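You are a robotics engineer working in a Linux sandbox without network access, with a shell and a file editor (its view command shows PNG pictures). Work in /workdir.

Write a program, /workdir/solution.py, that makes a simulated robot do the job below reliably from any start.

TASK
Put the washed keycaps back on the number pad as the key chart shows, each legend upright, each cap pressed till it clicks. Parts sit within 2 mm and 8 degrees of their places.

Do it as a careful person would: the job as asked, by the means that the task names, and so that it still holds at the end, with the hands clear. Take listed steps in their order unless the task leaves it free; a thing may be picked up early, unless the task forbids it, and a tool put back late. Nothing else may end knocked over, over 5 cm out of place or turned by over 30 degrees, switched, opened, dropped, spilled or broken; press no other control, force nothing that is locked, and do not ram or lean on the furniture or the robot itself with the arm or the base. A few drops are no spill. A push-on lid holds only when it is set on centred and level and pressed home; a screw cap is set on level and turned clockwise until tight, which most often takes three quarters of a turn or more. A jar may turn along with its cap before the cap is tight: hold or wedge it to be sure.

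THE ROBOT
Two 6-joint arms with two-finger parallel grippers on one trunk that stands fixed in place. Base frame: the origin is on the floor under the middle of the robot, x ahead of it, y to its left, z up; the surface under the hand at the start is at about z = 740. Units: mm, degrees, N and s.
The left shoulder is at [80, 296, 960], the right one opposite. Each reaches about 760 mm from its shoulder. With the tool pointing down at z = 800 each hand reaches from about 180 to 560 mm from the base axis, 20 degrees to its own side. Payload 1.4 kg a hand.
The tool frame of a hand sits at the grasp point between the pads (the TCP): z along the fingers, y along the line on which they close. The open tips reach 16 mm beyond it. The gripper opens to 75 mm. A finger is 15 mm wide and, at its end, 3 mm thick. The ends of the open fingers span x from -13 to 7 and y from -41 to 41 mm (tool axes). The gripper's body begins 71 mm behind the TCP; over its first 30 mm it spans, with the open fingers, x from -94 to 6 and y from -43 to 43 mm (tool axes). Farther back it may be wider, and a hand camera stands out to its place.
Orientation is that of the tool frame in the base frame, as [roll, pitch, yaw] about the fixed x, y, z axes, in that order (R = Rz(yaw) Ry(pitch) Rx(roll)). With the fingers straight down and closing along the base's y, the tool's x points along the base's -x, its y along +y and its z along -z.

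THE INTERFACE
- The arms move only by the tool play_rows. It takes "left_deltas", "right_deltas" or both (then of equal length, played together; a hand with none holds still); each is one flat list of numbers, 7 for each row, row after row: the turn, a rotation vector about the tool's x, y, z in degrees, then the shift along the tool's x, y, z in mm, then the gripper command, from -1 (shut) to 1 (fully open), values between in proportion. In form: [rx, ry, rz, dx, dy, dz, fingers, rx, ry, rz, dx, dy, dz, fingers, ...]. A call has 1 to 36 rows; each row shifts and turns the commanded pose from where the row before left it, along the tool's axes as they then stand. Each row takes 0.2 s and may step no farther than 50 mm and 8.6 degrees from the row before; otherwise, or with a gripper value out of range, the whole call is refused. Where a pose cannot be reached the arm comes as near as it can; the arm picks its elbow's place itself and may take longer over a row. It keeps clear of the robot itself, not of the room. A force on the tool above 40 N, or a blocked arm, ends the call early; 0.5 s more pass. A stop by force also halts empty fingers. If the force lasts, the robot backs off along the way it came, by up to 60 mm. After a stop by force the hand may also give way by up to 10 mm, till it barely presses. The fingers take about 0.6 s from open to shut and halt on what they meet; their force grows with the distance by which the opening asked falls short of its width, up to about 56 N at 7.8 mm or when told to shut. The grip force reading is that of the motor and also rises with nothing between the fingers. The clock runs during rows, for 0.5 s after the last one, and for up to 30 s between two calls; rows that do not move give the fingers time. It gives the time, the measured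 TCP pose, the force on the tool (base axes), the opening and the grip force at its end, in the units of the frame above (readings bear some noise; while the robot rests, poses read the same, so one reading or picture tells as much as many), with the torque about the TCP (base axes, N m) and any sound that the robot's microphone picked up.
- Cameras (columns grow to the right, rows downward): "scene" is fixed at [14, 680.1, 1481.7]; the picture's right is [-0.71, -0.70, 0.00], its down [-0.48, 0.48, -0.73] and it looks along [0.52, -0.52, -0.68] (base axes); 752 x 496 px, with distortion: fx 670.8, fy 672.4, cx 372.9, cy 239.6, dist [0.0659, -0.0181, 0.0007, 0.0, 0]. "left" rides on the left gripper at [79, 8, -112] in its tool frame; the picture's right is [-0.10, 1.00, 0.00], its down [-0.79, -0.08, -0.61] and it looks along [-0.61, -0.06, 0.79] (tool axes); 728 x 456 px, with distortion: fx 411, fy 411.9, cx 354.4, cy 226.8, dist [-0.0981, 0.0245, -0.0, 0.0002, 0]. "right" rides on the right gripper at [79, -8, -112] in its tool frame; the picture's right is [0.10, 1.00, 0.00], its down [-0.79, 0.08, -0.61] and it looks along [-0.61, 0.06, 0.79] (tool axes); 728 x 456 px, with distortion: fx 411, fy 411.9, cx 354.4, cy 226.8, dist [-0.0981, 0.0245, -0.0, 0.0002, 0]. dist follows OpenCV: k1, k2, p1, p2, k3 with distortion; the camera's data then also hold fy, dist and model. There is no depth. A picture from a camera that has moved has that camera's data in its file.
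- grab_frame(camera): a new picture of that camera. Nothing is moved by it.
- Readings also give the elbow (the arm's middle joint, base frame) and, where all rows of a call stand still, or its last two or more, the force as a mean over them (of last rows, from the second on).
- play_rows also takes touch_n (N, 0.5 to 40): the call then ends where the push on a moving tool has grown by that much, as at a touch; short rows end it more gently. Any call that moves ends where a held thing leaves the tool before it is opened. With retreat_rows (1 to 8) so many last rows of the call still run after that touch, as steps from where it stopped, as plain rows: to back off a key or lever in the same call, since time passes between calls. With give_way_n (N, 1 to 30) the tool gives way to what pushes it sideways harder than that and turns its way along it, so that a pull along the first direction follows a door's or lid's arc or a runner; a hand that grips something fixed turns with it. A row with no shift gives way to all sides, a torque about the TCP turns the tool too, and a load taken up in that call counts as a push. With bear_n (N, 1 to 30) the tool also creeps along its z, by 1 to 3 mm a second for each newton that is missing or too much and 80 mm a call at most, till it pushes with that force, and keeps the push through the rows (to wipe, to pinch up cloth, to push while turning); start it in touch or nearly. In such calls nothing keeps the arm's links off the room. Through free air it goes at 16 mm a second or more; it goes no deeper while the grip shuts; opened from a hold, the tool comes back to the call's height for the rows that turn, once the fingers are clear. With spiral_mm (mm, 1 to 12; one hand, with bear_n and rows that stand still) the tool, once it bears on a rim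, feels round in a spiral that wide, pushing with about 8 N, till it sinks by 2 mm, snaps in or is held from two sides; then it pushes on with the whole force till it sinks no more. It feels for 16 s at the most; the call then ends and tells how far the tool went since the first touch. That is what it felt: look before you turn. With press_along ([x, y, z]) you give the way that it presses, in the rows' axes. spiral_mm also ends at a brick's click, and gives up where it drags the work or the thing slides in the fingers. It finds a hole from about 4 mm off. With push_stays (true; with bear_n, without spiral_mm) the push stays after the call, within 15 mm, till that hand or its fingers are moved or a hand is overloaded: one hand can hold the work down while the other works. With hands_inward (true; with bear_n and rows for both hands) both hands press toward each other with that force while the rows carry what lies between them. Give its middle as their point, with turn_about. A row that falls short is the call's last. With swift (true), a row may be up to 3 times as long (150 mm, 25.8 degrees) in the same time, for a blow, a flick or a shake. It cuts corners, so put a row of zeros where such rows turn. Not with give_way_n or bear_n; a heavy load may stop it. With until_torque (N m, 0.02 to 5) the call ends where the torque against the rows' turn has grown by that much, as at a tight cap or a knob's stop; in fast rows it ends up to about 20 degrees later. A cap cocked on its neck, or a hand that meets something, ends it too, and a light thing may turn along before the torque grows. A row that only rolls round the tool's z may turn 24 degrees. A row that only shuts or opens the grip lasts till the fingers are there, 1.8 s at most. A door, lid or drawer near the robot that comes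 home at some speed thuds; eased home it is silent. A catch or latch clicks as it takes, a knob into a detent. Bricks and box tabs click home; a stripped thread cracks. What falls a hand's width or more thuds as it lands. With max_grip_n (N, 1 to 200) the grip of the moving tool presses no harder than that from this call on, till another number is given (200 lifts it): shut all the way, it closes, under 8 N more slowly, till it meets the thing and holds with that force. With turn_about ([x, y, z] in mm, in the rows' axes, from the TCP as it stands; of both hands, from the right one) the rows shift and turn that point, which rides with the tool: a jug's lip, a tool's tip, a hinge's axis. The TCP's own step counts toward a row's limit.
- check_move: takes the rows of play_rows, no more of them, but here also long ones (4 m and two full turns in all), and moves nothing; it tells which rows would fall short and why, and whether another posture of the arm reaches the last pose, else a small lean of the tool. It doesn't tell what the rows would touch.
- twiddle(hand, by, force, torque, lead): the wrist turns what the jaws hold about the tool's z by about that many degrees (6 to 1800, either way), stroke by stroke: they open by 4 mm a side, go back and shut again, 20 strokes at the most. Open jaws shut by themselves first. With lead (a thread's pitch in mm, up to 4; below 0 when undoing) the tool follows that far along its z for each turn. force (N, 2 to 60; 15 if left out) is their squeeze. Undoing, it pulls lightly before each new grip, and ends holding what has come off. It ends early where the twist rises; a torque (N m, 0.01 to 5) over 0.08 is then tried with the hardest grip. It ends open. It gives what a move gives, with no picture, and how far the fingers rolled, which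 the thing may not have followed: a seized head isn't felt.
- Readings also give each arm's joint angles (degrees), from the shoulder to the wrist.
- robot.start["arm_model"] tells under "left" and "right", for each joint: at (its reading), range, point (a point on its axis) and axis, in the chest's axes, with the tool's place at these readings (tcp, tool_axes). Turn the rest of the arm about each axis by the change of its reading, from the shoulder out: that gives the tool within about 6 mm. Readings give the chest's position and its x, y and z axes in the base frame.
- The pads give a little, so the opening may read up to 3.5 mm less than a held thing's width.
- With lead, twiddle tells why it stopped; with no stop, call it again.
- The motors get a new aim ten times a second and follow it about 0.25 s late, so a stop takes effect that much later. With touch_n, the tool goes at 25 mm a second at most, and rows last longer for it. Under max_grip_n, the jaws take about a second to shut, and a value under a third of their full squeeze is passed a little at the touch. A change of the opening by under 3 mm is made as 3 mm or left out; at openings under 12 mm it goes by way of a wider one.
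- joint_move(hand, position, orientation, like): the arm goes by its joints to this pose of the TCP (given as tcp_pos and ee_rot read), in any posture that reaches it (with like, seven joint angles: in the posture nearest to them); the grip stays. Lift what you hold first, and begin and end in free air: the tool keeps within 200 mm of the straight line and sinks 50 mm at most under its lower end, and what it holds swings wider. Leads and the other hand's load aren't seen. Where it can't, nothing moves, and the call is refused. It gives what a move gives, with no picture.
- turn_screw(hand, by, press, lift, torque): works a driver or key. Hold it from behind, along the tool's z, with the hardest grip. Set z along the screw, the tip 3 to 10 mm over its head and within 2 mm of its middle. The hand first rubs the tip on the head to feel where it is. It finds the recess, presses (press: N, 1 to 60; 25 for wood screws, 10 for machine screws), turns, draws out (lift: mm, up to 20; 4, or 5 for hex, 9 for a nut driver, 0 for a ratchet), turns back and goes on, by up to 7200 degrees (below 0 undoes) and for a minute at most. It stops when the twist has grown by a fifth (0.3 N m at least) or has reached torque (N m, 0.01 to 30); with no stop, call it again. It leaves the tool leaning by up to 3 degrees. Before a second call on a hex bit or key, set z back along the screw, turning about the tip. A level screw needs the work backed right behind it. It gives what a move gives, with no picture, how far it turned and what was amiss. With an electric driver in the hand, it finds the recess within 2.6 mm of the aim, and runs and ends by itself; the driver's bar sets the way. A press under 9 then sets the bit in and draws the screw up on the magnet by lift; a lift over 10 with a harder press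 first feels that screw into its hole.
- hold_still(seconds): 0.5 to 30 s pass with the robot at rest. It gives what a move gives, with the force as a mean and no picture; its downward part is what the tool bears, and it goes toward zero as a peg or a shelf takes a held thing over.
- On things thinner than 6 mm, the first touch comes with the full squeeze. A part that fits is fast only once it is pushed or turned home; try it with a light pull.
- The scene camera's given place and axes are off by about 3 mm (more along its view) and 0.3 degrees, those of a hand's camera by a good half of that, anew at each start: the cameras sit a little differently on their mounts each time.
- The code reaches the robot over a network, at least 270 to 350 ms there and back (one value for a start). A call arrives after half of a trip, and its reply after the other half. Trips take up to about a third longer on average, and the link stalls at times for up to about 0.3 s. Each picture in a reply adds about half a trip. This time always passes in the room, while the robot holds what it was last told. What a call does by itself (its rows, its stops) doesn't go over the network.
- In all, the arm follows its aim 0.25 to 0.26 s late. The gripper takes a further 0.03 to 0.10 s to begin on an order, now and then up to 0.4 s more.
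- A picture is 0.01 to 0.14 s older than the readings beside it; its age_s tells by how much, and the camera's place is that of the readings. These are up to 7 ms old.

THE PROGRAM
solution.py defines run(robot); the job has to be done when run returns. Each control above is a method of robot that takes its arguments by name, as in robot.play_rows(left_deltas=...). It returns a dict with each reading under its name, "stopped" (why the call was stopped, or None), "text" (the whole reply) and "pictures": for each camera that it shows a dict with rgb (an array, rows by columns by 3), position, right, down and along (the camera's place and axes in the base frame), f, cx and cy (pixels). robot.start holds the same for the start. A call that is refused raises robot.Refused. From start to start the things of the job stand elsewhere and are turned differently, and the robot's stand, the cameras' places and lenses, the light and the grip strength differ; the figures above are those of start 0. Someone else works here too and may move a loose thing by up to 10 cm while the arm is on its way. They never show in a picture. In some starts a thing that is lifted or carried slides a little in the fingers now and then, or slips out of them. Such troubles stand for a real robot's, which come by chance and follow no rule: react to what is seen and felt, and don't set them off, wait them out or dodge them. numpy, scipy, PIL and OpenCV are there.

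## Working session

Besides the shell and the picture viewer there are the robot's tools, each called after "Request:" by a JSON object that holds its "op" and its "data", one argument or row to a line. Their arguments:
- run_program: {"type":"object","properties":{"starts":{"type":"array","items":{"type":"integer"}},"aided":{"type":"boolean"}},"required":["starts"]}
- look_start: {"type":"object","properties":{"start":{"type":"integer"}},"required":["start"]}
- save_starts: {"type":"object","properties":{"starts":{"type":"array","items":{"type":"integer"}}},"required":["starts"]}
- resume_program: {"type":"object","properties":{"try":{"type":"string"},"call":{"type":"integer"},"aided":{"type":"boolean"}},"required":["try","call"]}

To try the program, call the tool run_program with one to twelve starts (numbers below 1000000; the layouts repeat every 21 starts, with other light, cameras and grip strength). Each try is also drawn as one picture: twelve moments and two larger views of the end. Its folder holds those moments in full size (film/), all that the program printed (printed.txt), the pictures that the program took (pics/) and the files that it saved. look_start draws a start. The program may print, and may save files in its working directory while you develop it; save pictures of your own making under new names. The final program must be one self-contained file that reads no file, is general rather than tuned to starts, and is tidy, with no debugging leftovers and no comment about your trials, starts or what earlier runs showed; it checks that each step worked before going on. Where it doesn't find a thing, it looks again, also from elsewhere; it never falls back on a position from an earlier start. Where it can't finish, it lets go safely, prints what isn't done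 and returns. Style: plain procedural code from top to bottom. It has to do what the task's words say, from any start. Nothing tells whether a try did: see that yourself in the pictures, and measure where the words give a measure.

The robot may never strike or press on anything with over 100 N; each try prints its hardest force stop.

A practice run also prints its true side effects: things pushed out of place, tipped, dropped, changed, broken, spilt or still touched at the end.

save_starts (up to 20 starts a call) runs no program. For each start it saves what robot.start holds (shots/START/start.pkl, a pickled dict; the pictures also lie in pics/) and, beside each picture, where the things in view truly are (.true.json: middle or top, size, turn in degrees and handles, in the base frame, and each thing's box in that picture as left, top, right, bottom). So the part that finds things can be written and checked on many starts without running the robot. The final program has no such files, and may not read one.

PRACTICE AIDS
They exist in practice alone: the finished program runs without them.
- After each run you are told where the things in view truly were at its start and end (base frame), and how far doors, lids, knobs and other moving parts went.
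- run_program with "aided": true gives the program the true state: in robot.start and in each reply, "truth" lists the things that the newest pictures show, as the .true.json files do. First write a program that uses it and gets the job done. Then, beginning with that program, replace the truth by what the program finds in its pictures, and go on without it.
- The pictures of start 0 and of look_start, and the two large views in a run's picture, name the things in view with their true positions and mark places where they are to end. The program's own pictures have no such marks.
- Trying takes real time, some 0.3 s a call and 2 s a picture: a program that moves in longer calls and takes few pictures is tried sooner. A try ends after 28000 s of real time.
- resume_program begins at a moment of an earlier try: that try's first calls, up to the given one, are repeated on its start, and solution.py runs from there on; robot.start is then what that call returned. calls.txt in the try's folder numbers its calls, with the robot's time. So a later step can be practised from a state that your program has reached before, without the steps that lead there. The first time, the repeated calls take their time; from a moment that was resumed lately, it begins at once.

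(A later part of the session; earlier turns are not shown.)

Request:
{"op": "run_program", "data": {
  "starts": [0,4,7,10,11,15,3,13,16,19,14,17],
  "aided": true
}}

```text
start 0: the program ran to its end; ended at 1112 s after 520 calls; force stops 0; side effects: none; picture: runs/033_start0/film.png
truly, at the start (base frame, mm): num lock keycap middle [635.0, 254.0, 746.0], turned 15.0 degrees; slash keycap middle [377.0, 325.0, 746.0], turned 52.0 degrees; star keycap middle [479.0, 14.0, 746.0], turned -69.0 degrees; minus keycap middle [410.0, 136.0, 746.0], turned -19.0 degrees; digit seven keycap middle [592.0, -151.0, 746.0], turned 129.0 degrees; digit eight keycap middle [533.0, 415.0, 746.0], turned -42.0 degrees; digit nine keycap middle [354.0, 164.0, 746.0], turned 82.0 degrees; plus keycap middle [273.0, 6.0, 746.0], turned 119.0 degrees; digit four keycap middle [642.0, 459.0, 746.0], turned 68.0 degrees; digit five keycap middle [565.0, -191.0, 746.0], turned -156.0 degrees; digit six keycap middle [453.0, 396.0, 746.0], turned -145.0 degrees; digit one keycap middle [352.0, 258.0, 746.0], turned -70.0 degrees; digit two keycap middle [518.0, 38.0, 746.0], turned -160.0 degrees; digit three keycap middle [542.0, 310.0, 746.0], turned -102.0 degrees; enter keycap middle [513.0, 242.0, 746.0], turned -4.0 degrees; digit zero keycap middle [399.0, 227.0, 746.0], turned -49.0 degrees
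truly, at the end (base frame, mm): num lock keycap middle [562.0, 175.0, 770.0], turned -90.0 degrees; slash keycap middle [562.0, 156.0, 770.0], turned 88.0 degrees; star keycap middle [562.0, 137.0, 770.0], turned -91.0 degrees; minus keycap middle [562.0, 118.0, 770.0], turned -91.0 degrees; digit seven keycap middle [543.0, 175.0, 770.0], turned -90.0 degrees; digit eight keycap middle [543.0, 156.0, 770.0], turned -89.0 degrees; digit nine keycap middle [543.0, 137.0, 770.0], turned -92.0 degrees; plus keycap middle [533.0, 118.0, 770.0], turned -90.0 degrees; digit four keycap middle [524.0, 175.0, 770.0], turned -86.0 degrees; digit five keycap middle [524.0, 156.0, 770.0], turned -91.0 degrees; digit six keycap middle [524.0, 137.0, 770.0], turned -89.0 degrees; digit one keycap middle [505.0, 175.0, 770.0], turned -91.0 degrees; digit two keycap middle [505.0, 156.0, 770.0], turned -91.0 degrees; digit three keycap middle [505.0, 137.0, 770.0], turned -91.0 degrees; enter keycap middle [495.0, 118.0, 770.0], turned -92.0 degrees; digit zero keycap middle [486.0, 166.0, 770.0], turned -90.0 degrees

start 4: the program ran to its end; ended at 1898 s after 832 calls; force stops 0; side effects: none; picture: runs/033_start4/film.png
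truly, at the start (base frame, mm): num lock keycap middle [687.0, 328.0, 746.0], turned 31.0 degrees; slash keycap middle [331.0, 266.0, 746.0], turned 158.0 degrees; star keycap middle [535.0, 205.0, 746.0], turned 114.0 degrees; minus keycap middle [372.0, -184.0, 746.0], turned -46.0 degrees; digit seven keycap middle [465.0, 153.0, 746.0], turned 126.0 degrees; digit eight keycap middle [421.0, 127.0, 746.0], turned 97.0 degrees; digit nine keycap middle [474.0, -54.0, 746.0], turned 41.0 degrees; plus keycap middle [318.0, -90.0, 746.0], turned 114.0 degrees; digit four keycap middle [310.0, 80.0, 746.0], turned 149.0 degrees; digit five keycap middle [475.0, -123.0, 746.0], turned 11.0 degrees; digit six keycap middle [515.0, 156.0, 746.0], turned 76.0 degrees; digit one keycap middle [346.0, 381.0, 746.0], turned -160.0 degrees; digit two keycap middle [478.0, -198.0, 746.0], turned 163.0 degrees; digit three keycap middle [523.0, -83.0, 746.0], turned -64.0 degrees; enter keycap middle [668.0, 255.0, 746.0], turned -56.0 degrees; digit zero keycap middle [575.0, -126.0, 746.0], turned 132.0 degrees
truly, at the end (base frame, mm): num lock keycap middle [564.0, 76.0, 770.0], turned -92.0 degrees; slash keycap middle [564.0, 57.0, 770.0], turned 88.0 degrees; star keycap middle [563.0, 38.0, 770.0], turned -89.0 degrees; minus keycap middle [563.0, 19.0, 770.0], turned -91.0 degrees; digit seven keycap middle [545.0, 77.0, 770.0], turned -93.0 degrees; digit eight keycap middle [545.0, 58.0, 770.0], turned -92.0 degrees; digit nine keycap middle [544.0, 39.0, 770.0], turned -93.0 degrees; plus keycap middle [534.0, 20.0, 770.0], turned -92.0 degrees; digit four keycap middle [526.0, 77.0, 770.0], turned -92.0 degrees; digit five keycap middle [526.0, 58.0, 770.0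], turned -90.0 degrees; digit six keycap middle [525.0, 39.0, 770.0], turned -93.0 degrees; digit one keycap middle [507.0, 78.0, 770.0], turned -93.0 degrees; digit two keycap middle [507.0, 59.0, 770.0], turned -93.0 degrees; digit three keycap middle [506.0, 40.0, 770.0], turned -91.0 degrees; enter keycap middle [668.0, 255.0, 746.0], turned -56.0 degrees; digit zero keycap middle [488.0, 69.0, 770.0], turned 88.0 degrees

start 7: the program ran to its end; ended at 1247 s after 577 calls; force stops 0; side effects: none; picture: runs/033_start7/film.png
truly, at the start (base frame, mm): num lock keycap middle [560.0, 278.0, 746.0], turned 55.0 degrees; slash keycap middle [334.0, 292.0, 746.0], turned 87.0 degrees; star keycap middle [513.0, 258.0, 746.0], turned -87.0 degrees; minus keycap middle [426.0, 108.0, 746.0], turned 17.0 degrees; digit eight keycap middle [307.0, 217.0, 746.0], turned 42.0 degrees; digit nine keycap middle [340.0, -41.0, 746.0], turned -179.0 degrees; plus keycap middle [405.0, 158.0, 746.0], turned -102.0 degrees; digit four keycap middle [468.0, 394.0, 746.0], turned -148.0 degrees; digit five keycap middle [594.0, 2.0, 746.0], turned 116.0 degrees; digit six keycap middle [518.0, -19.0, 746.0], turned -138.0 degrees; digit one keycap middle [627.0, 416.0, 746.0], turned 178.0 degrees; digit two keycap middle [509.0, 369.0, 746.0], turned 118.0 degrees; digit three keycap middle [360.0, 77.0, 746.0], turned -176.0 degrees; enter keycap middle [487.0, 48.0, 746.0], turned -85.0 degrees; digit zero keycap middle [400.0, 215.0, 746.0], turned 17.0 degrees; decimal point keycap middle [588.0, -141.0, 746.0], turned -9.0 degrees
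truly, at the end (base frame, mm): num lock keycap middle [562.0, 176.0, 770.0], turned -88.0 degrees; slash keycap middle [562.0, 157.0, 770.0], turned 90.0 degrees; star keycap middle [562.0, 138.0, 770.0], turned -91.0 degrees; minus keycap middle [562.0, 119.0, 770.0], turned -92.0 degrees; digit seven keycap middle [543.0, 176.0, 770.0], turned -91.0 degrees; digit eight keycap middle [543.0, 157.0, 770.0], turned -89.0 degrees; digit nine keycap middle [543.0, 138.0, 770.0], turned -90.0 degrees; plus keycap middle [533.0, 119.0, 770.0], turned -91.0 degrees; digit four keycap middle [524.0, 176.0, 770.0], turned -91.0 degrees; digit five keycap middle [524.0, 157.0, 770.0], turned -85.0 degrees; digit six keycap middle [523.0, 138.0, 770.0], turned -89.0 degrees; digit one keycap middle [505.0, 177.0, 770.0], turned -89.0 degrees; digit two keycap middle [505.0, 157.0, 770.0], turned -91.0 degrees; digit three keycap middle [504.0, 138.0, 770.0], turned -89.0 degrees; enter keycap middle [495.0, 119.0, 770.0], turned -91.0 degrees; digit zero keycap middle [486.0, 167.0, 770.0], turned 89.0 degrees
truly, parts that move: enter switch stem slides from 0 (shut) to 3 (open) mm: -0 at the start, -0 to -0 on the way, -0 at the end; digit zero switch stem slides from 0 (shut) to 3 (open) mm: -0 at the start, -0 to -0 on the way, -0 at the end; digit seven switch stem slides from 0 (shut) to 3 (open) mm: -0 at the start, -0 to -0 on the way, -0 at the end; num lock switch stem slides from 0 (shut) to 3 (open) mm: -0 at the start, -0 to -0 on the way, -0 at the end; digit one switch stem slides from 0 (shut) to 3 (open) mm: -0 at the start, -0 to -0 on the way, -0 at the end; decimal point switch stem slides from 0 (shut) to 3 (open) mm: -0 at the start, -0 to -0 on the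 way, -0 at the end; digit two switch stem slides from 0 (shut) to 3 (open) mm: -0 at the start, -0 to -0 on the way, -0 at the end; star switch stem slides from 0 (shut) to 3 (open) mm: -0 at the start, -0 to -0 on the way, -0 at the end

start 10: the program ran to its end; ended at 1372 s after 605 calls; force stops 0; side effects: none; picture: runs/033_start10/film.png
truly, at the start (base frame, mm): num lock keycap middle [578.0, 143.0, 746.0], turned 99.0 degrees; slash keycap middle [372.0, 14.0, 746.0], turned 79.0 degrees; star keycap middle [489.0, 326.0, 746.0], turned 57.0 degrees; minus keycap middle [427.0, -74.0, 746.0], turned -89.0 degrees; digit seven keycap middle [389.0, -46.0, 746.0], turned 3.0 degrees; digit eight keycap middle [537.0, 334.0, 746.0], turned 37.0 degrees; digit nine keycap middle [340.0, 196.0, 746.0], turned -98.0 degrees; plus keycap middle [530.0, -57.0, 746.0], turned 51.0 degrees; digit four keycap middle [653.0, 254.0, 746.0], turned 159.0 degrees; digit five keycap middle [526.0, -250.0, 746.0], turned -177.0 degrees; digit six keycap middle [449.0, 167.0, 746.0], turned -23.0 degrees; digit one keycap middle [553.0, 246.0, 746.0], turned -177.0 degrees; digit two keycap middle [319.0, 46.0, 746.0], turned 102.0 degrees; digit three keycap middle [544.0, -168.0, 746.0], turned 80.0 degrees; enter keycap middle [497.0, -124.0, 746.0], turned -56.0 degrees; digit zero keycap middle [382.0, 65.0, 746.0], turned -61.0 degrees
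truly, at the end (base frame, mm): num lock keycap middle [562.0, 77.0, 770.0], turned -90.0 degrees; slash keycap middle [562.0, 58.0, 770.0], turned 89.0 degrees; star keycap middle [562.0, 39.0, 770.0], turned -93.0 degrees; minus keycap middle [562.0, 20.0, 770.0], turned -89.0 degrees; digit seven keycap middle [543.0, 77.0, 770.0], turned -90.0 degrees; digit eight keycap middle [543.0, 58.0, 770.0], turned -93.0 degrees; digit nine keycap middle [543.0, 39.0, 770.0], turned -91.0 degrees; plus keycap middle [533.0, 20.0, 770.0], turned -92.0 degrees; digit four keycap middle [524.0, 78.0, 770.0], turned -92.0 degrees; digit five keycap middle [524.0, 58.0, 770.0], turned -89.0 degrees; digit six keycap middle [524.0, 39.0, 770.0], turned -90.0 degrees; digit one keycap middle [505.0, 78.0, 770.0], turned -89.0 degrees; digit two keycap middle [505.0, 59.0, 770.0], turned -91.0 degrees; digit three keycap middle [505.0, 40.0, 770.0], turned -91.0 degrees; enter keycap middle [495.0, 21.0, 770.0], turned -90.0 degrees; digit zero keycap middle [486.0, 68.0, 770.0], turned -90.0 degrees

start 11: the program ran to its end; ended at 1338 s after 585 calls; force stops 0; side effects: none; picture: runs/033_start11/film.png
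truly, at the start (base frame, mm): num lock keycap middle [523.0, 175.0, 746.0], turned -88.0 degrees; slash keycap middle [396.0, -51.0, 746.0], turned -100.0 degrees; star keycap middle [455.0, 338.0, 746.0], turned 170.0 degrees; minus keycap middle [378.0, 25.0, 746.0], turned -120.0 degrees; digit seven keycap middle [477.0, -113.0, 746.0], turned 91.0 degrees; digit eight keycap middle [508.0, -71.0, 746.0], turned 97.0 degrees; digit nine keycap middle [354.0, 242.0, 746.0], turned 20.0 degrees; plus keycap middle [559.0, -221.0, 746.0], turned 100.0 degrees; digit four keycap middle [419.0, 62.0, 746.0], turned -82.0 degrees; digit five keycap middle [449.0, -210.0, 746.0], turned -143.0 degrees; digit six keycap middle [595.0, 215.0, 746.0], turned 126.0 degrees; digit one keycap middle [443.0, 155.0, 746.0], turned 137.0 degrees; digit two keycap middle [701.0, 334.0, 746.0], turned -83.0 degrees; digit three keycap middle [612.0, 130.0, 746.0], turned 26.0 degrees; enter keycap middle [583.0, 384.0, 746.0], turned -60.0 degrees; digit zero keycap middle [499.0, -166.0, 746.0], turned -141.0 degrees
truly, at the end (base frame, mm): num lock keycap middle [561.0, 75.0, 770.0], turned -90.0 degrees; slash keycap middle [562.0, 56.0, 770.0], turned -89.0 degrees; star keycap middle [562.0, 36.0, 770.0], turned -87.0 degrees; minus keycap middle [562.0, 17.0, 770.0], turned -90.0 degrees; digit seven keycap middle [542.0, 75.0, 770.0], turned -90.0 degrees; digit eight keycap middle [542.0, 56.0, 770.0], turned -91.0 degrees; digit nine keycap middle [542.0, 36.0, 770.0], turned -91.0 degrees; plus keycap middle [533.0, 17.0, 770.0], turned -90.0 degrees; digit four keycap middle [523.0, 75.0, 770.0], turned -90.0 degrees; digit five keycap middle [523.0, 56.0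, 770.0], turned -93.0 degrees; digit six keycap middle [523.0, 36.0, 770.0], turned -90.0 degrees; digit one keycap middle [504.0, 75.0, 770.0], turned -89.0 degrees; digit two keycap middle [504.0, 55.0, 770.0], turned -91.0 degrees; digit three keycap middle [504.0, 36.0, 770.0], turned -90.0 degrees; enter keycap middle [495.0, 17.0, 770.0], turned -90.0 degrees; digit zero keycap middle [485.0, 65.0, 770.0], turned -90.0 degrees

start 15: the program ran to its end; ended at 1941 s after 815 calls; force stops 0; side effects: none; picture: runs/033_start15/film.png
truly, at the start (base frame, mm): num lock keycap middle [300.0, 334.0, 746.0], turned -111.0 degrees; slash keycap middle [783.0, 333.0, 746.0], turned 94.0 degrees; star keycap middle [550.0, 269.0, 746.0], turned 32.0 degrees; minus keycap middle [467.0, -102.0, 746.0], turned 19.0 degrees; digit seven keycap middle [464.0, 270.0, 746.0], turned 61.0 degrees; digit eight keycap middle [678.0, 372.0, 746.0], turned -9.0 degrees; digit nine keycap middle [463.0, -44.0, 746.0], turned -16.0 degrees; plus keycap middle [300.0, 27.0, 746.0], turned 12.0 degrees; digit four keycap middle [378.0, 255.0, 746.0], turned -68.0 degrees; digit five keycap middle [367.0, 91.0, 746.0], turned 26.0 degrees; digit six keycap middle [359.0, 305.0, 746.0], turned 163.0 degrees; digit one keycap middle [423.0, -35.0, 746.0], turned 58.0 degrees; digit two keycap middle [337.0, 154.0, 746.0], turned -27.0 degrees; digit three keycap middle [520.0, -42.0, 746.0], turned 122.0 degrees; enter keycap middle [512.0, 462.0, 746.0], turned 159.0 degrees; digit zero keycap middle [586.0, -36.0, 746.0], turned -71.0 degrees
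truly, at the end (base frame, mm): num lock keycap middle [563.0, 126.0, 770.0], turned -92.0 degrees; slash keycap middle [795.0, 335.0, 746.0], turned 91.0 degrees; star keycap middle [562.0, 88.0, 770.0], turned -91.0 degrees; minus keycap middle [562.0, 69.0, 770.0], turned -90.0 degrees; digit seven keycap middle [544.0, 127.0, 770.0], turned -91.0 degrees; digit eight keycap middle [543.0, 108.0, 770.0], turned -93.0 degrees; digit nine keycap middle [543.0, 89.0, 770.0], turned -93.0 degrees; plus keycap middle [533.0, 70.0, 770.0], turned -91.0 degrees; digit four keycap middle [525.0, 127.0, 770.0], turned -91.0 degrees; digit five keycap middle [524.0, 108.0, 770.0], turned -91.0 degrees; digit six keycap middle [524.0, 89.0, 770.0], turned -91.0 degrees; digit one keycap middle [506.0, 127.0, 770.0], turned -88.0 degrees; digit two keycap middle [505.0, 108.0, 770.0], turned -91.0 degrees; digit three keycap middle [505.0, 89.0, 770.0], turned -88.0 degrees; enter keycap middle [495.0, 70.0, 770.0], turned -90.0 degrees; digit zero keycap middle [486.0, 118.0, 770.0], turned -90.0 degrees

start 3: the program ran to its end; ended at 1336 s after 581 calls; force stops 0; side effects: none; picture: runs/033_start3/film.png
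truly, at the start (base frame, mm): num lock keycap middle [429.0, 182.0, 746.0], turned -167.0 degrees; slash keycap middle [435.0, 132.0, 746.0], turned -103.0 degrees; star keycap middle [298.0, 193.0, 746.0], turned 87.0 degrees; minus keycap middle [413.0, -57.0, 746.0], turned 49.0 degrees; digit seven keycap middle [579.0, -160.0, 746.0], turned -26.0 degrees; digit eight keycap middle [391.0, 293.0, 746.0], turned -167.0 degrees; digit nine keycap middle [388.0, 112.0, 746.0], turned -131.0 degrees; plus keycap middle [612.0, -52.0, 746.0], turned -164.0 degrees; digit four keycap middle [581.0, 267.0, 746.0], turned 112.0 degrees; digit five keycap middle [323.0, -33.0, 746.0], turned -84.0 degrees; digit six keycap middle [713.0, 331.0, 746.0], turned -90.0 degrees; digit one keycap middle [544.0, 307.0, 746.0], turned -90.0 degrees; digit two keycap middle [565.0, -72.0, 746.0], turned -18.0 degrees; digit three keycap middle [561.0, 195.0, 746.0], turned 53.0 degrees; enter keycap middle [477.0, 269.0, 746.0], turned -22.0 degrees; digit zero keycap middle [355.0, -139.0, 746.0], turned 115.0 degrees
truly, at the end (base frame, mm): num lock keycap middle [562.0, 76.0, 770.0], turned -90.0 degrees; slash keycap middle [562.0, 57.0, 770.0], turned -91.0 degrees; star keycap middle [562.0, 38.0, 770.0], turned -91.0 degrees; minus keycap middle [562.0, 19.0, 770.0], turned -91.0 degrees; digit seven keycap middle [543.0, 76.0, 770.0], turned -92.0 degrees; digit eight keycap middle [543.0, 57.0, 770.0], turned -88.0 degrees; digit nine keycap middle [543.0, 38.0, 770.0], turned -92.0 degrees; plus keycap middle [533.0, 19.0, 770.0], turned -91.0 degrees; digit four keycap middle [524.0, 76.0, 770.0], turned -91.0 degrees; digit five keycap middle [524.0, 57.0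, 770.0], turned -90.0 degrees; digit six keycap middle [524.0, 38.0, 770.0], turned -91.0 degrees; digit one keycap middle [505.0, 76.0, 770.0], turned -89.0 degrees; digit two keycap middle [505.0, 57.0, 770.0], turned -87.0 degrees; digit three keycap middle [505.0, 38.0, 770.0], turned -88.0 degrees; enter keycap middle [495.0, 19.0, 770.0], turned -89.0 degrees; digit zero keycap middle [486.0, 67.0, 770.0], turned 91.0 degrees

start 13: the program ran to its end; ended at 2137 s after 933 calls; force stops 0; side effects: none; picture: runs/033_start13/film.png
truly, at the start (base frame, mm): num lock keycap middle [341.0, 299.0, 746.0], turned 86.0 degrees; slash keycap middle [402.0, 259.0, 746.0], turned -158.0 degrees; star keycap middle [557.0, -35.0, 746.0], turned -59.0 degrees; minus keycap middle [419.0, 77.0, 746.0], turned 69.0 degrees; digit seven keycap middle [483.0, -72.0, 746.0], turned 7.0 degrees; digit eight keycap middle [473.0, 232.0, 746.0], turned 81.0 degrees; digit nine keycap middle [612.0, -140.0, 746.0], turned 128.0 degrees; plus keycap middle [325.0, 79.0, 746.0], turned 121.0 degrees; digit four keycap middle [385.0, 190.0, 746.0], turned -120.0 degrees; digit five keycap middle [427.0, -29.0, 746.0], turned -4.0 degrees; digit six keycap middle [593.0, 221.0, 746.0], turned -159.0 degrees; digit one keycap middle [505.0, 334.0, 746.0], turned 68.0 degrees; digit two keycap middle [438.0, 32.0, 746.0], turned 82.0 degrees; digit three keycap middle [378.0, 144.0, 746.0], turned -135.0 degrees; enter keycap middle [488.0, 160.0, 746.0], turned -76.0 degrees; digit zero keycap middle [528.0, -144.0, 746.0], turned 36.0 degrees
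truly, at the end (base frame, mm): num lock keycap middle [554.0, 241.0, 770.0], turned -112.0 degrees; slash keycap middle [547.0, 224.0, 770.0], turned -111.0 degrees; star keycap middle [540.0, 206.0, 770.0], turned -112.0 degrees; minus keycap middle [533.0, 188.0, 770.0], turned -113.0 degrees; digit seven keycap middle [537.0, 248.0, 770.0], turned -112.0 degrees; digit eight keycap middle [530.0, 231.0, 770.0], turned -111.0 degrees; digit nine keycap middle [522.0, 213.0, 770.0], turned -114.0 degrees; plus keycap middle [506.0, 199.0, 770.0], turned -113.0 degrees; digit four keycap middle [519.0, 256.0, 770.0], turned -112.0 degrees; digit five keycap middle [512.0, 238.0, 770.0], turned -111.0 degrees; digit six keycap middle [505.0, 220.0, 770.0], turned -110.0 degrees; digit one keycap middle [502.0, 263.0, 770.0], turned -111.0 degrees; digit two keycap middle [494.0, 245.0, 770.0], turned -112.0 degrees; digit three keycap middle [487.0, 228.0, 770.0], turned -114.0 degrees; enter keycap middle [471.0, 214.0, 770.0], turned -113.0 degrees; digit zero keycap middle [480.0, 261.0, 770.0], turned 69.0 degrees
truly, parts that move: digit zero switch stem slides from 0 (shut) to 3 (open) mm: -0 at the start, -0 to -0 on the way, -0 at the end; minus switch stem slides from 0 (shut) to 3 (open) mm: -0 at the start, -0 to 3.2 on the way, 3.2 at the end; star switch stem slides from 0 (shut) to 3 (open) mm: -0 at the start, -0 to -0 on the way, -0 at the end; digit nine switch stem slides from 0 (shut) to 3 (open) mm: -0 at the start, -0 to -0 on the way, -0 at the end; digit two switch stem slides from 0 (shut) to 3 (open) mm: -0 at the start, -0 to -0 on the way, -0 at the end; digit one switch stem slides from 0 (shut) to 3 (open) mm: -0 at the start, -0 to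 -0 on the way, -0 at the end; slash switch stem slides from 0 (shut) to 3 (open) mm: -0 at the start, -0 to 3.2 on the way, -0 at the end; num lock switch stem slides from 0 (shut) to 3 (open) mm: -0 at the start, -0 to 3.2 on the way, -0 at the end

start 16: the program ran to its end; ended at 1337 s after 601 calls; force stops 0; side effects: none; picture: runs/033_start16/film.png
truly, at the start (base frame, mm): num lock keycap middle [502.0, -71.0, 746.0], turned 91.0 degrees; slash keycap middle [362.0, 180.0, 746.0], turned 129.0 degrees; star keycap middle [429.0, -62.0, 746.0], turned 57.0 degrees; minus keycap middle [541.0, -44.0, 746.0], turned 50.0 degrees; digit seven keycap middle [380.0, -209.0, 746.0], turned 153.0 degrees; digit eight keycap middle [344.0, 265.0, 746.0], turned 103.0 degrees; digit nine keycap middle [611.0, 172.0, 746.0], turned 19.0 degrees; plus keycap middle [428.0, 6.0, 746.0], turned 165.0 degrees; digit four keycap middle [536.0, 227.0, 746.0], turned -98.0 degrees; digit five keycap middle [547.0, 147.0, 746.0], turned -45.0 degrees; digit six keycap middle [480.0, 197.0, 746.0], turned 151.0 degrees; digit one keycap middle [381.0, 83.0, 746.0], turned 98.0 degrees; digit two keycap middle [455.0, -201.0, 746.0], turned -110.0 degrees; digit three keycap middle [357.0, -73.0, 746.0], turned -70.0 degrees; enter keycap middle [541.0, 299.0, 746.0], turned -34.0 degrees; digit zero keycap middle [548.0, -130.0, 746.0], turned -150.0 degrees
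truly, at the end (base frame, mm): num lock keycap middle [562.0, 76.0, 770.0], turned -92.0 degrees; slash keycap middle [560.0, 57.0, 770.0], turned 87.0 degrees; star keycap middle [559.0, 38.0, 770.0], turned -93.0 degrees; minus keycap middle [558.0, 19.0, 770.0], turned -93.0 degrees; digit seven keycap middle [543.0, 77.0, 770.0], turned -95.0 degrees; digit eight keycap middle [541.0, 58.0, 770.0], turned -94.0 degrees; digit nine keycap middle [540.0, 39.0, 770.0], turned -93.0 degrees; plus keycap middle [529.0, 21.0, 770.0], turned -94.0 degrees; digit four keycap middle [524.0, 79.0, 770.0], turned -93.0 degrees; digit five keycap middle [522.0, 60.0, 770.0], turned -97.0 degrees; digit six keycap middle [521.0, 41.0, 770.0], turned -94.0 degrees; digit one keycap middle [505.0, 80.0, 770.0], turned -94.0 degrees; digit two keycap middle [503.0, 61.0, 770.0], turned -94.0 degrees; digit three keycap middle [502.0, 42.0, 770.0], turned -92.0 degrees; enter keycap middle [491.0, 24.0, 770.0], turned -93.0 degrees; digit zero keycap middle [485.0, 72.0, 770.0], turned -93.0 degrees
truly, parts that move: plus switch stem slides from 0 (shut) to 3 (open) mm: -0 at the start, -0 to -0 on the way, -0 at the end; minus switch stem slides from 0 (shut) to 3 (open) mm: -0 at the start, -0 to -0 on the way, -0 at the end; enter switch stem slides from 0 (shut) to 3 (open) mm: -0 at the start, -0 to -0 on the way, -0 at the end; decimal point switch stem slides from 0 (shut) to 3 (open) mm: -0 at the start, -0 to -0 on the way, -0 at the end; digit zero switch stem slides from 0 (shut) to 3 (open) mm: -0 at the start, -0 to -0 on the way, -0 at the end; digit one switch stem slides from 0 (shut) to 3 (open) mm: -0 at the start, -0 to -0 on the way, -0 at the end; star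 switch stem slides from 0 (shut) to 3 (open) mm: -0 at the start, -0 to 3.2 on the way, -0 at the end; digit nine switch stem slides from 0 (shut) to 3 (open) mm: -0 at the start, -0 to -0 on the way, -0 at the end

start 19: the program ran to its end; ended at 1343 s after 596 calls; force stops 0; side effects: none; picture: runs/033_start19/film.png
truly, at the start (base frame, mm): num lock keycap middle [505.0, 260.0, 746.0], turned 28.0 degrees; slash keycap middle [450.0, 213.0, 746.0], turned 149.0 degrees; star keycap middle [614.0, 141.0, 746.0], turned 132.0 degrees; minus keycap middle [578.0, -29.0, 746.0], turned -143.0 degrees; digit seven keycap middle [498.0, -187.0, 746.0], turned 162.0 degrees; digit eight keycap middle [446.0, 270.0, 746.0], turned 24.0 degrees; digit nine keycap middle [587.0, -244.0, 746.0], turned -170.0 degrees; plus keycap middle [324.0, 61.0, 746.0], turned 13.0 degrees; digit four keycap middle [620.0, 218.0, 746.0], turned -67.0 degrees; digit five keycap middle [337.0, -60.0, 746.0], turned -52.0 degrees; digit six keycap middle [634.0, 54.0, 746.0], turned 106.0 degrees; digit one keycap middle [533.0, 314.0, 746.0], turned -167.0 degrees; digit two keycap middle [414.0, -1.0, 746.0], turned -143.0 degrees; digit three keycap middle [393.0, 117.0, 746.0], turned 175.0 degrees; enter keycap middle [479.0, -137.0, 746.0], turned 42.0 degrees; digit zero keycap middle [488.0, -52.0, 746.0], turned -52.0 degrees
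truly, at the end (base frame, mm): num lock keycap middle [563.0, 75.0, 770.0], turned -89.0 degrees; slash keycap middle [563.0, 56.0, 770.0], turned 87.0 degrees; star keycap middle [563.0, 37.0, 770.0], turned -92.0 degrees; minus keycap middle [563.0, 18.0, 770.0], turned -91.0 degrees; digit seven keycap middle [544.0, 75.0, 770.0], turned -90.0 degrees; digit eight keycap middle [544.0, 56.0, 770.0], turned -92.0 degrees; digit nine keycap middle [544.0, 37.0, 770.0], turned -92.0 degrees; plus keycap middle [534.0, 18.0, 770.0], turned -91.0 degrees; digit four keycap middle [525.0, 75.0, 770.0], turned -86.0 degrees; digit five keycap middle [525.0, 56.0, 770.0], turned -89.0 degrees; digit six keycap middle [525.0, 37.0, 770.0], turned -90.0 degrees; digit one keycap middle [506.0, 76.0, 770.0], turned -87.0 degrees; digit two keycap middle [506.0, 56.0, 770.0], turned -91.0 degrees; digit three keycap middle [506.0, 37.0, 770.0], turned -89.0 degrees; enter keycap middle [496.0, 18.0, 770.0], turned -91.0 degrees; digit zero keycap middle [487.0, 66.0, 770.0], turned -89.0 degrees

start 14: the program ran to its end; ended at 1701 s after 733 calls; force stops 0; side effects: none; picture: runs/033_start14/film.png
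truly, at the start (base frame, mm): num lock keycap middle [507.0, 236.0, 746.0], turned 80.0 degrees; slash keycap middle [650.0, 358.0, 746.0], turned 82.0 degrees; star keycap middle [381.0, 191.0, 746.0], turned 101.0 degrees; minus keycap middle [481.0, -131.0, 746.0], turned -155.0 degrees; digit seven keycap middle [620.0, 140.0, 746.0], turned 172.0 degrees; digit eight keycap middle [334.0, 277.0, 746.0], turned -40.0 degrees; digit nine keycap middle [458.0, 239.0, 746.0], turned -103.0 degrees; plus keycap middle [568.0, 4.0, 746.0], turned 65.0 degrees; digit four keycap middle [327.0, 121.0, 746.0], turned 64.0 degrees; digit five keycap middle [428.0, 149.0, 746.0], turned -66.0 degrees; digit six keycap middle [517.0, 444.0, 746.0], turned 75.0 degrees; digit one keycap middle [722.0, 426.0, 746.0], turned -17.0 degrees; digit two keycap middle [632.0, 90.0, 746.0], turned 139.0 degrees; digit three keycap middle [364.0, 236.0, 746.0], turned -17.0 degrees; enter keycap middle [517.0, 318.0, 746.0], turned 65.0 degrees; digit zero keycap middle [466.0, 54.0, 746.0], turned 132.0 degrees
truly, at the end (base frame, mm): num lock keycap middle [562.0, 176.0, 770.0], turned -91.0 degrees; slash keycap middle [562.0, 157.0, 770.0], turned 90.0 degrees; star keycap middle [562.0, 138.0, 770.0], turned -90.0 degrees; minus keycap middle [562.0, 119.0, 770.0], turned -91.0 degrees; digit seven keycap middle [543.0, 176.0, 770.0], turned -90.0 degrees; digit eight keycap middle [543.0, 157.0, 770.0], turned -91.0 degrees; digit nine keycap middle [543.0, 138.0, 770.0], turned -92.0 degrees; plus keycap middle [533.0, 119.0, 770.0], turned -91.0 degrees; digit four keycap middle [524.0, 176.0, 770.0], turned -89.0 degrees; digit five keycap middle [524.0, 157.0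, 770.0], turned -90.0 degrees; digit six keycap middle [524.0, 138.0, 770.0], turned -90.0 degrees; digit one keycap middle [722.0, 426.0, 746.0], turned -17.0 degrees; digit two keycap middle [505.0, 157.0, 770.0], turned -91.0 degrees; digit three keycap middle [505.0, 138.0, 770.0], turned -86.0 degrees; enter keycap middle [495.0, 119.0, 770.0], turned -91.0 degrees; digit zero keycap middle [486.0, 166.0, 770.0], turned 89.0 degrees
truly, parts that move: plus switch stem slides from 0 (shut) to 3 (open) mm: -0 at the start, -0 to 3.2 on the way, -0 at the end; enter switch stem slides from 0 (shut) to 3 (open) mm: -0 at the start, -0 to 3.2 on the way, -0 at the end; minus switch stem slides from 0 (shut) to 3 (open) mm: -0 at the start, -0 to 3.2 on the way, -0 at the end; digit zero switch stem slides from 0 (shut) to 3 (open) mm: -0 at the start, -0 to -0 on the way, -0 at the end; decimal point switch stem slides from 0 (shut) to 3 (open) mm: -0 at the start, -0 to -0 on the way, -0 at the end; digit one switch stem slides from 0 (shut) to 3 (open) mm: -0 at the start, -0 to -0 on the way, -0 at the end; digit four switch stem slides from 0 (shut) to 3 (open) mm: -0 at the start, -0 to -0 on the way, -0 at the end; digit seven switch stem slides from 0 (shut) to 3 (open) mm: -0 at the start, -0 to 3.2 on the way, -0 at the end

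start 17: the program ran to its end; ended at 1966 s after 846 calls; force stops 0; side effects: none; picture: runs/033_start17/film.png
truly, at the start (base frame, mm): num lock keycap middle [523.0, 144.0, 746.0], turned -7.0 degrees; slash keycap middle [276.0, 277.0, 746.0], turned 104.0 degrees; star keycap middle [580.0, 272.0, 746.0], turned 21.0 degrees; minus keycap middle [589.0, 195.0, 746.0], turned 77.0 degrees; digit seven keycap middle [511.0, -24.0, 746.0], turned 18.0 degrees; digit eight keycap middle [398.0, -8.0, 746.0], turned 153.0 degrees; digit nine keycap middle [607.0, -53.0, 746.0], turned 39.0 degrees; plus keycap middle [535.0, -249.0, 746.0], turned 89.0 degrees; digit four keycap middle [486.0, 359.0, 746.0], turned 108.0 degrees; digit five keycap middle [380.0, 42.0, 746.0], turned 103.0 degrees; digit six keycap middle [722.0, 267.0, 746.0], turned 171.0 degrees; digit one keycap middle [378.0, 270.0, 746.0], turned 52.0 degrees; digit two keycap middle [522.0, 186.0, 746.0], turned 15.0 degrees; digit three keycap middle [333.0, 44.0, 746.0], turned 153.0 degrees; enter keycap middle [477.0, -107.0, 746.0], turned -23.0 degrees; digit zero keycap middle [558.0, -295.0, 746.0], turned -87.0 degrees
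truly, at the end (base frame, mm): num lock keycap middle [562.0, 75.0, 770.0], turned -91.0 degrees; slash keycap middle [562.0, 56.0, 770.0], turned 89.0 degrees; star keycap middle [562.0, 37.0, 770.0], turned -90.0 degrees; minus keycap middle [562.0, 18.0, 770.0], turned -91.0 degrees; digit seven keycap middle [543.0, 75.0, 770.0], turned -89.0 degrees; digit eight keycap middle [543.0, 56.0, 770.0], turned -90.0 degrees; digit nine keycap middle [543.0, 37.0, 770.0], turned -91.0 degrees; plus keycap middle [534.0, 18.0, 770.0], turned 90.0 degrees; digit four keycap middle [524.0, 75.0, 770.0], turned -90.0 degrees; digit five keycap middle [524.0, 56.0, 770.0], turned -91.0 degrees; digit six keycap middle [722.0, 267.0, 746.0], turned 171.0 degrees; digit one keycap middle [505.0, 75.0, 770.0], turned -90.0 degrees; digit two keycap middle [505.0, 56.0, 770.0], turned -91.0 degrees; digit three keycap middle [505.0, 37.0, 770.0], turned -91.0 degrees; enter keycap middle [495.0, 18.0, 770.0], turned -90.0 degrees; digit zero keycap middle [486.0, 65.0, 770.0], turned -90.0 degrees
```

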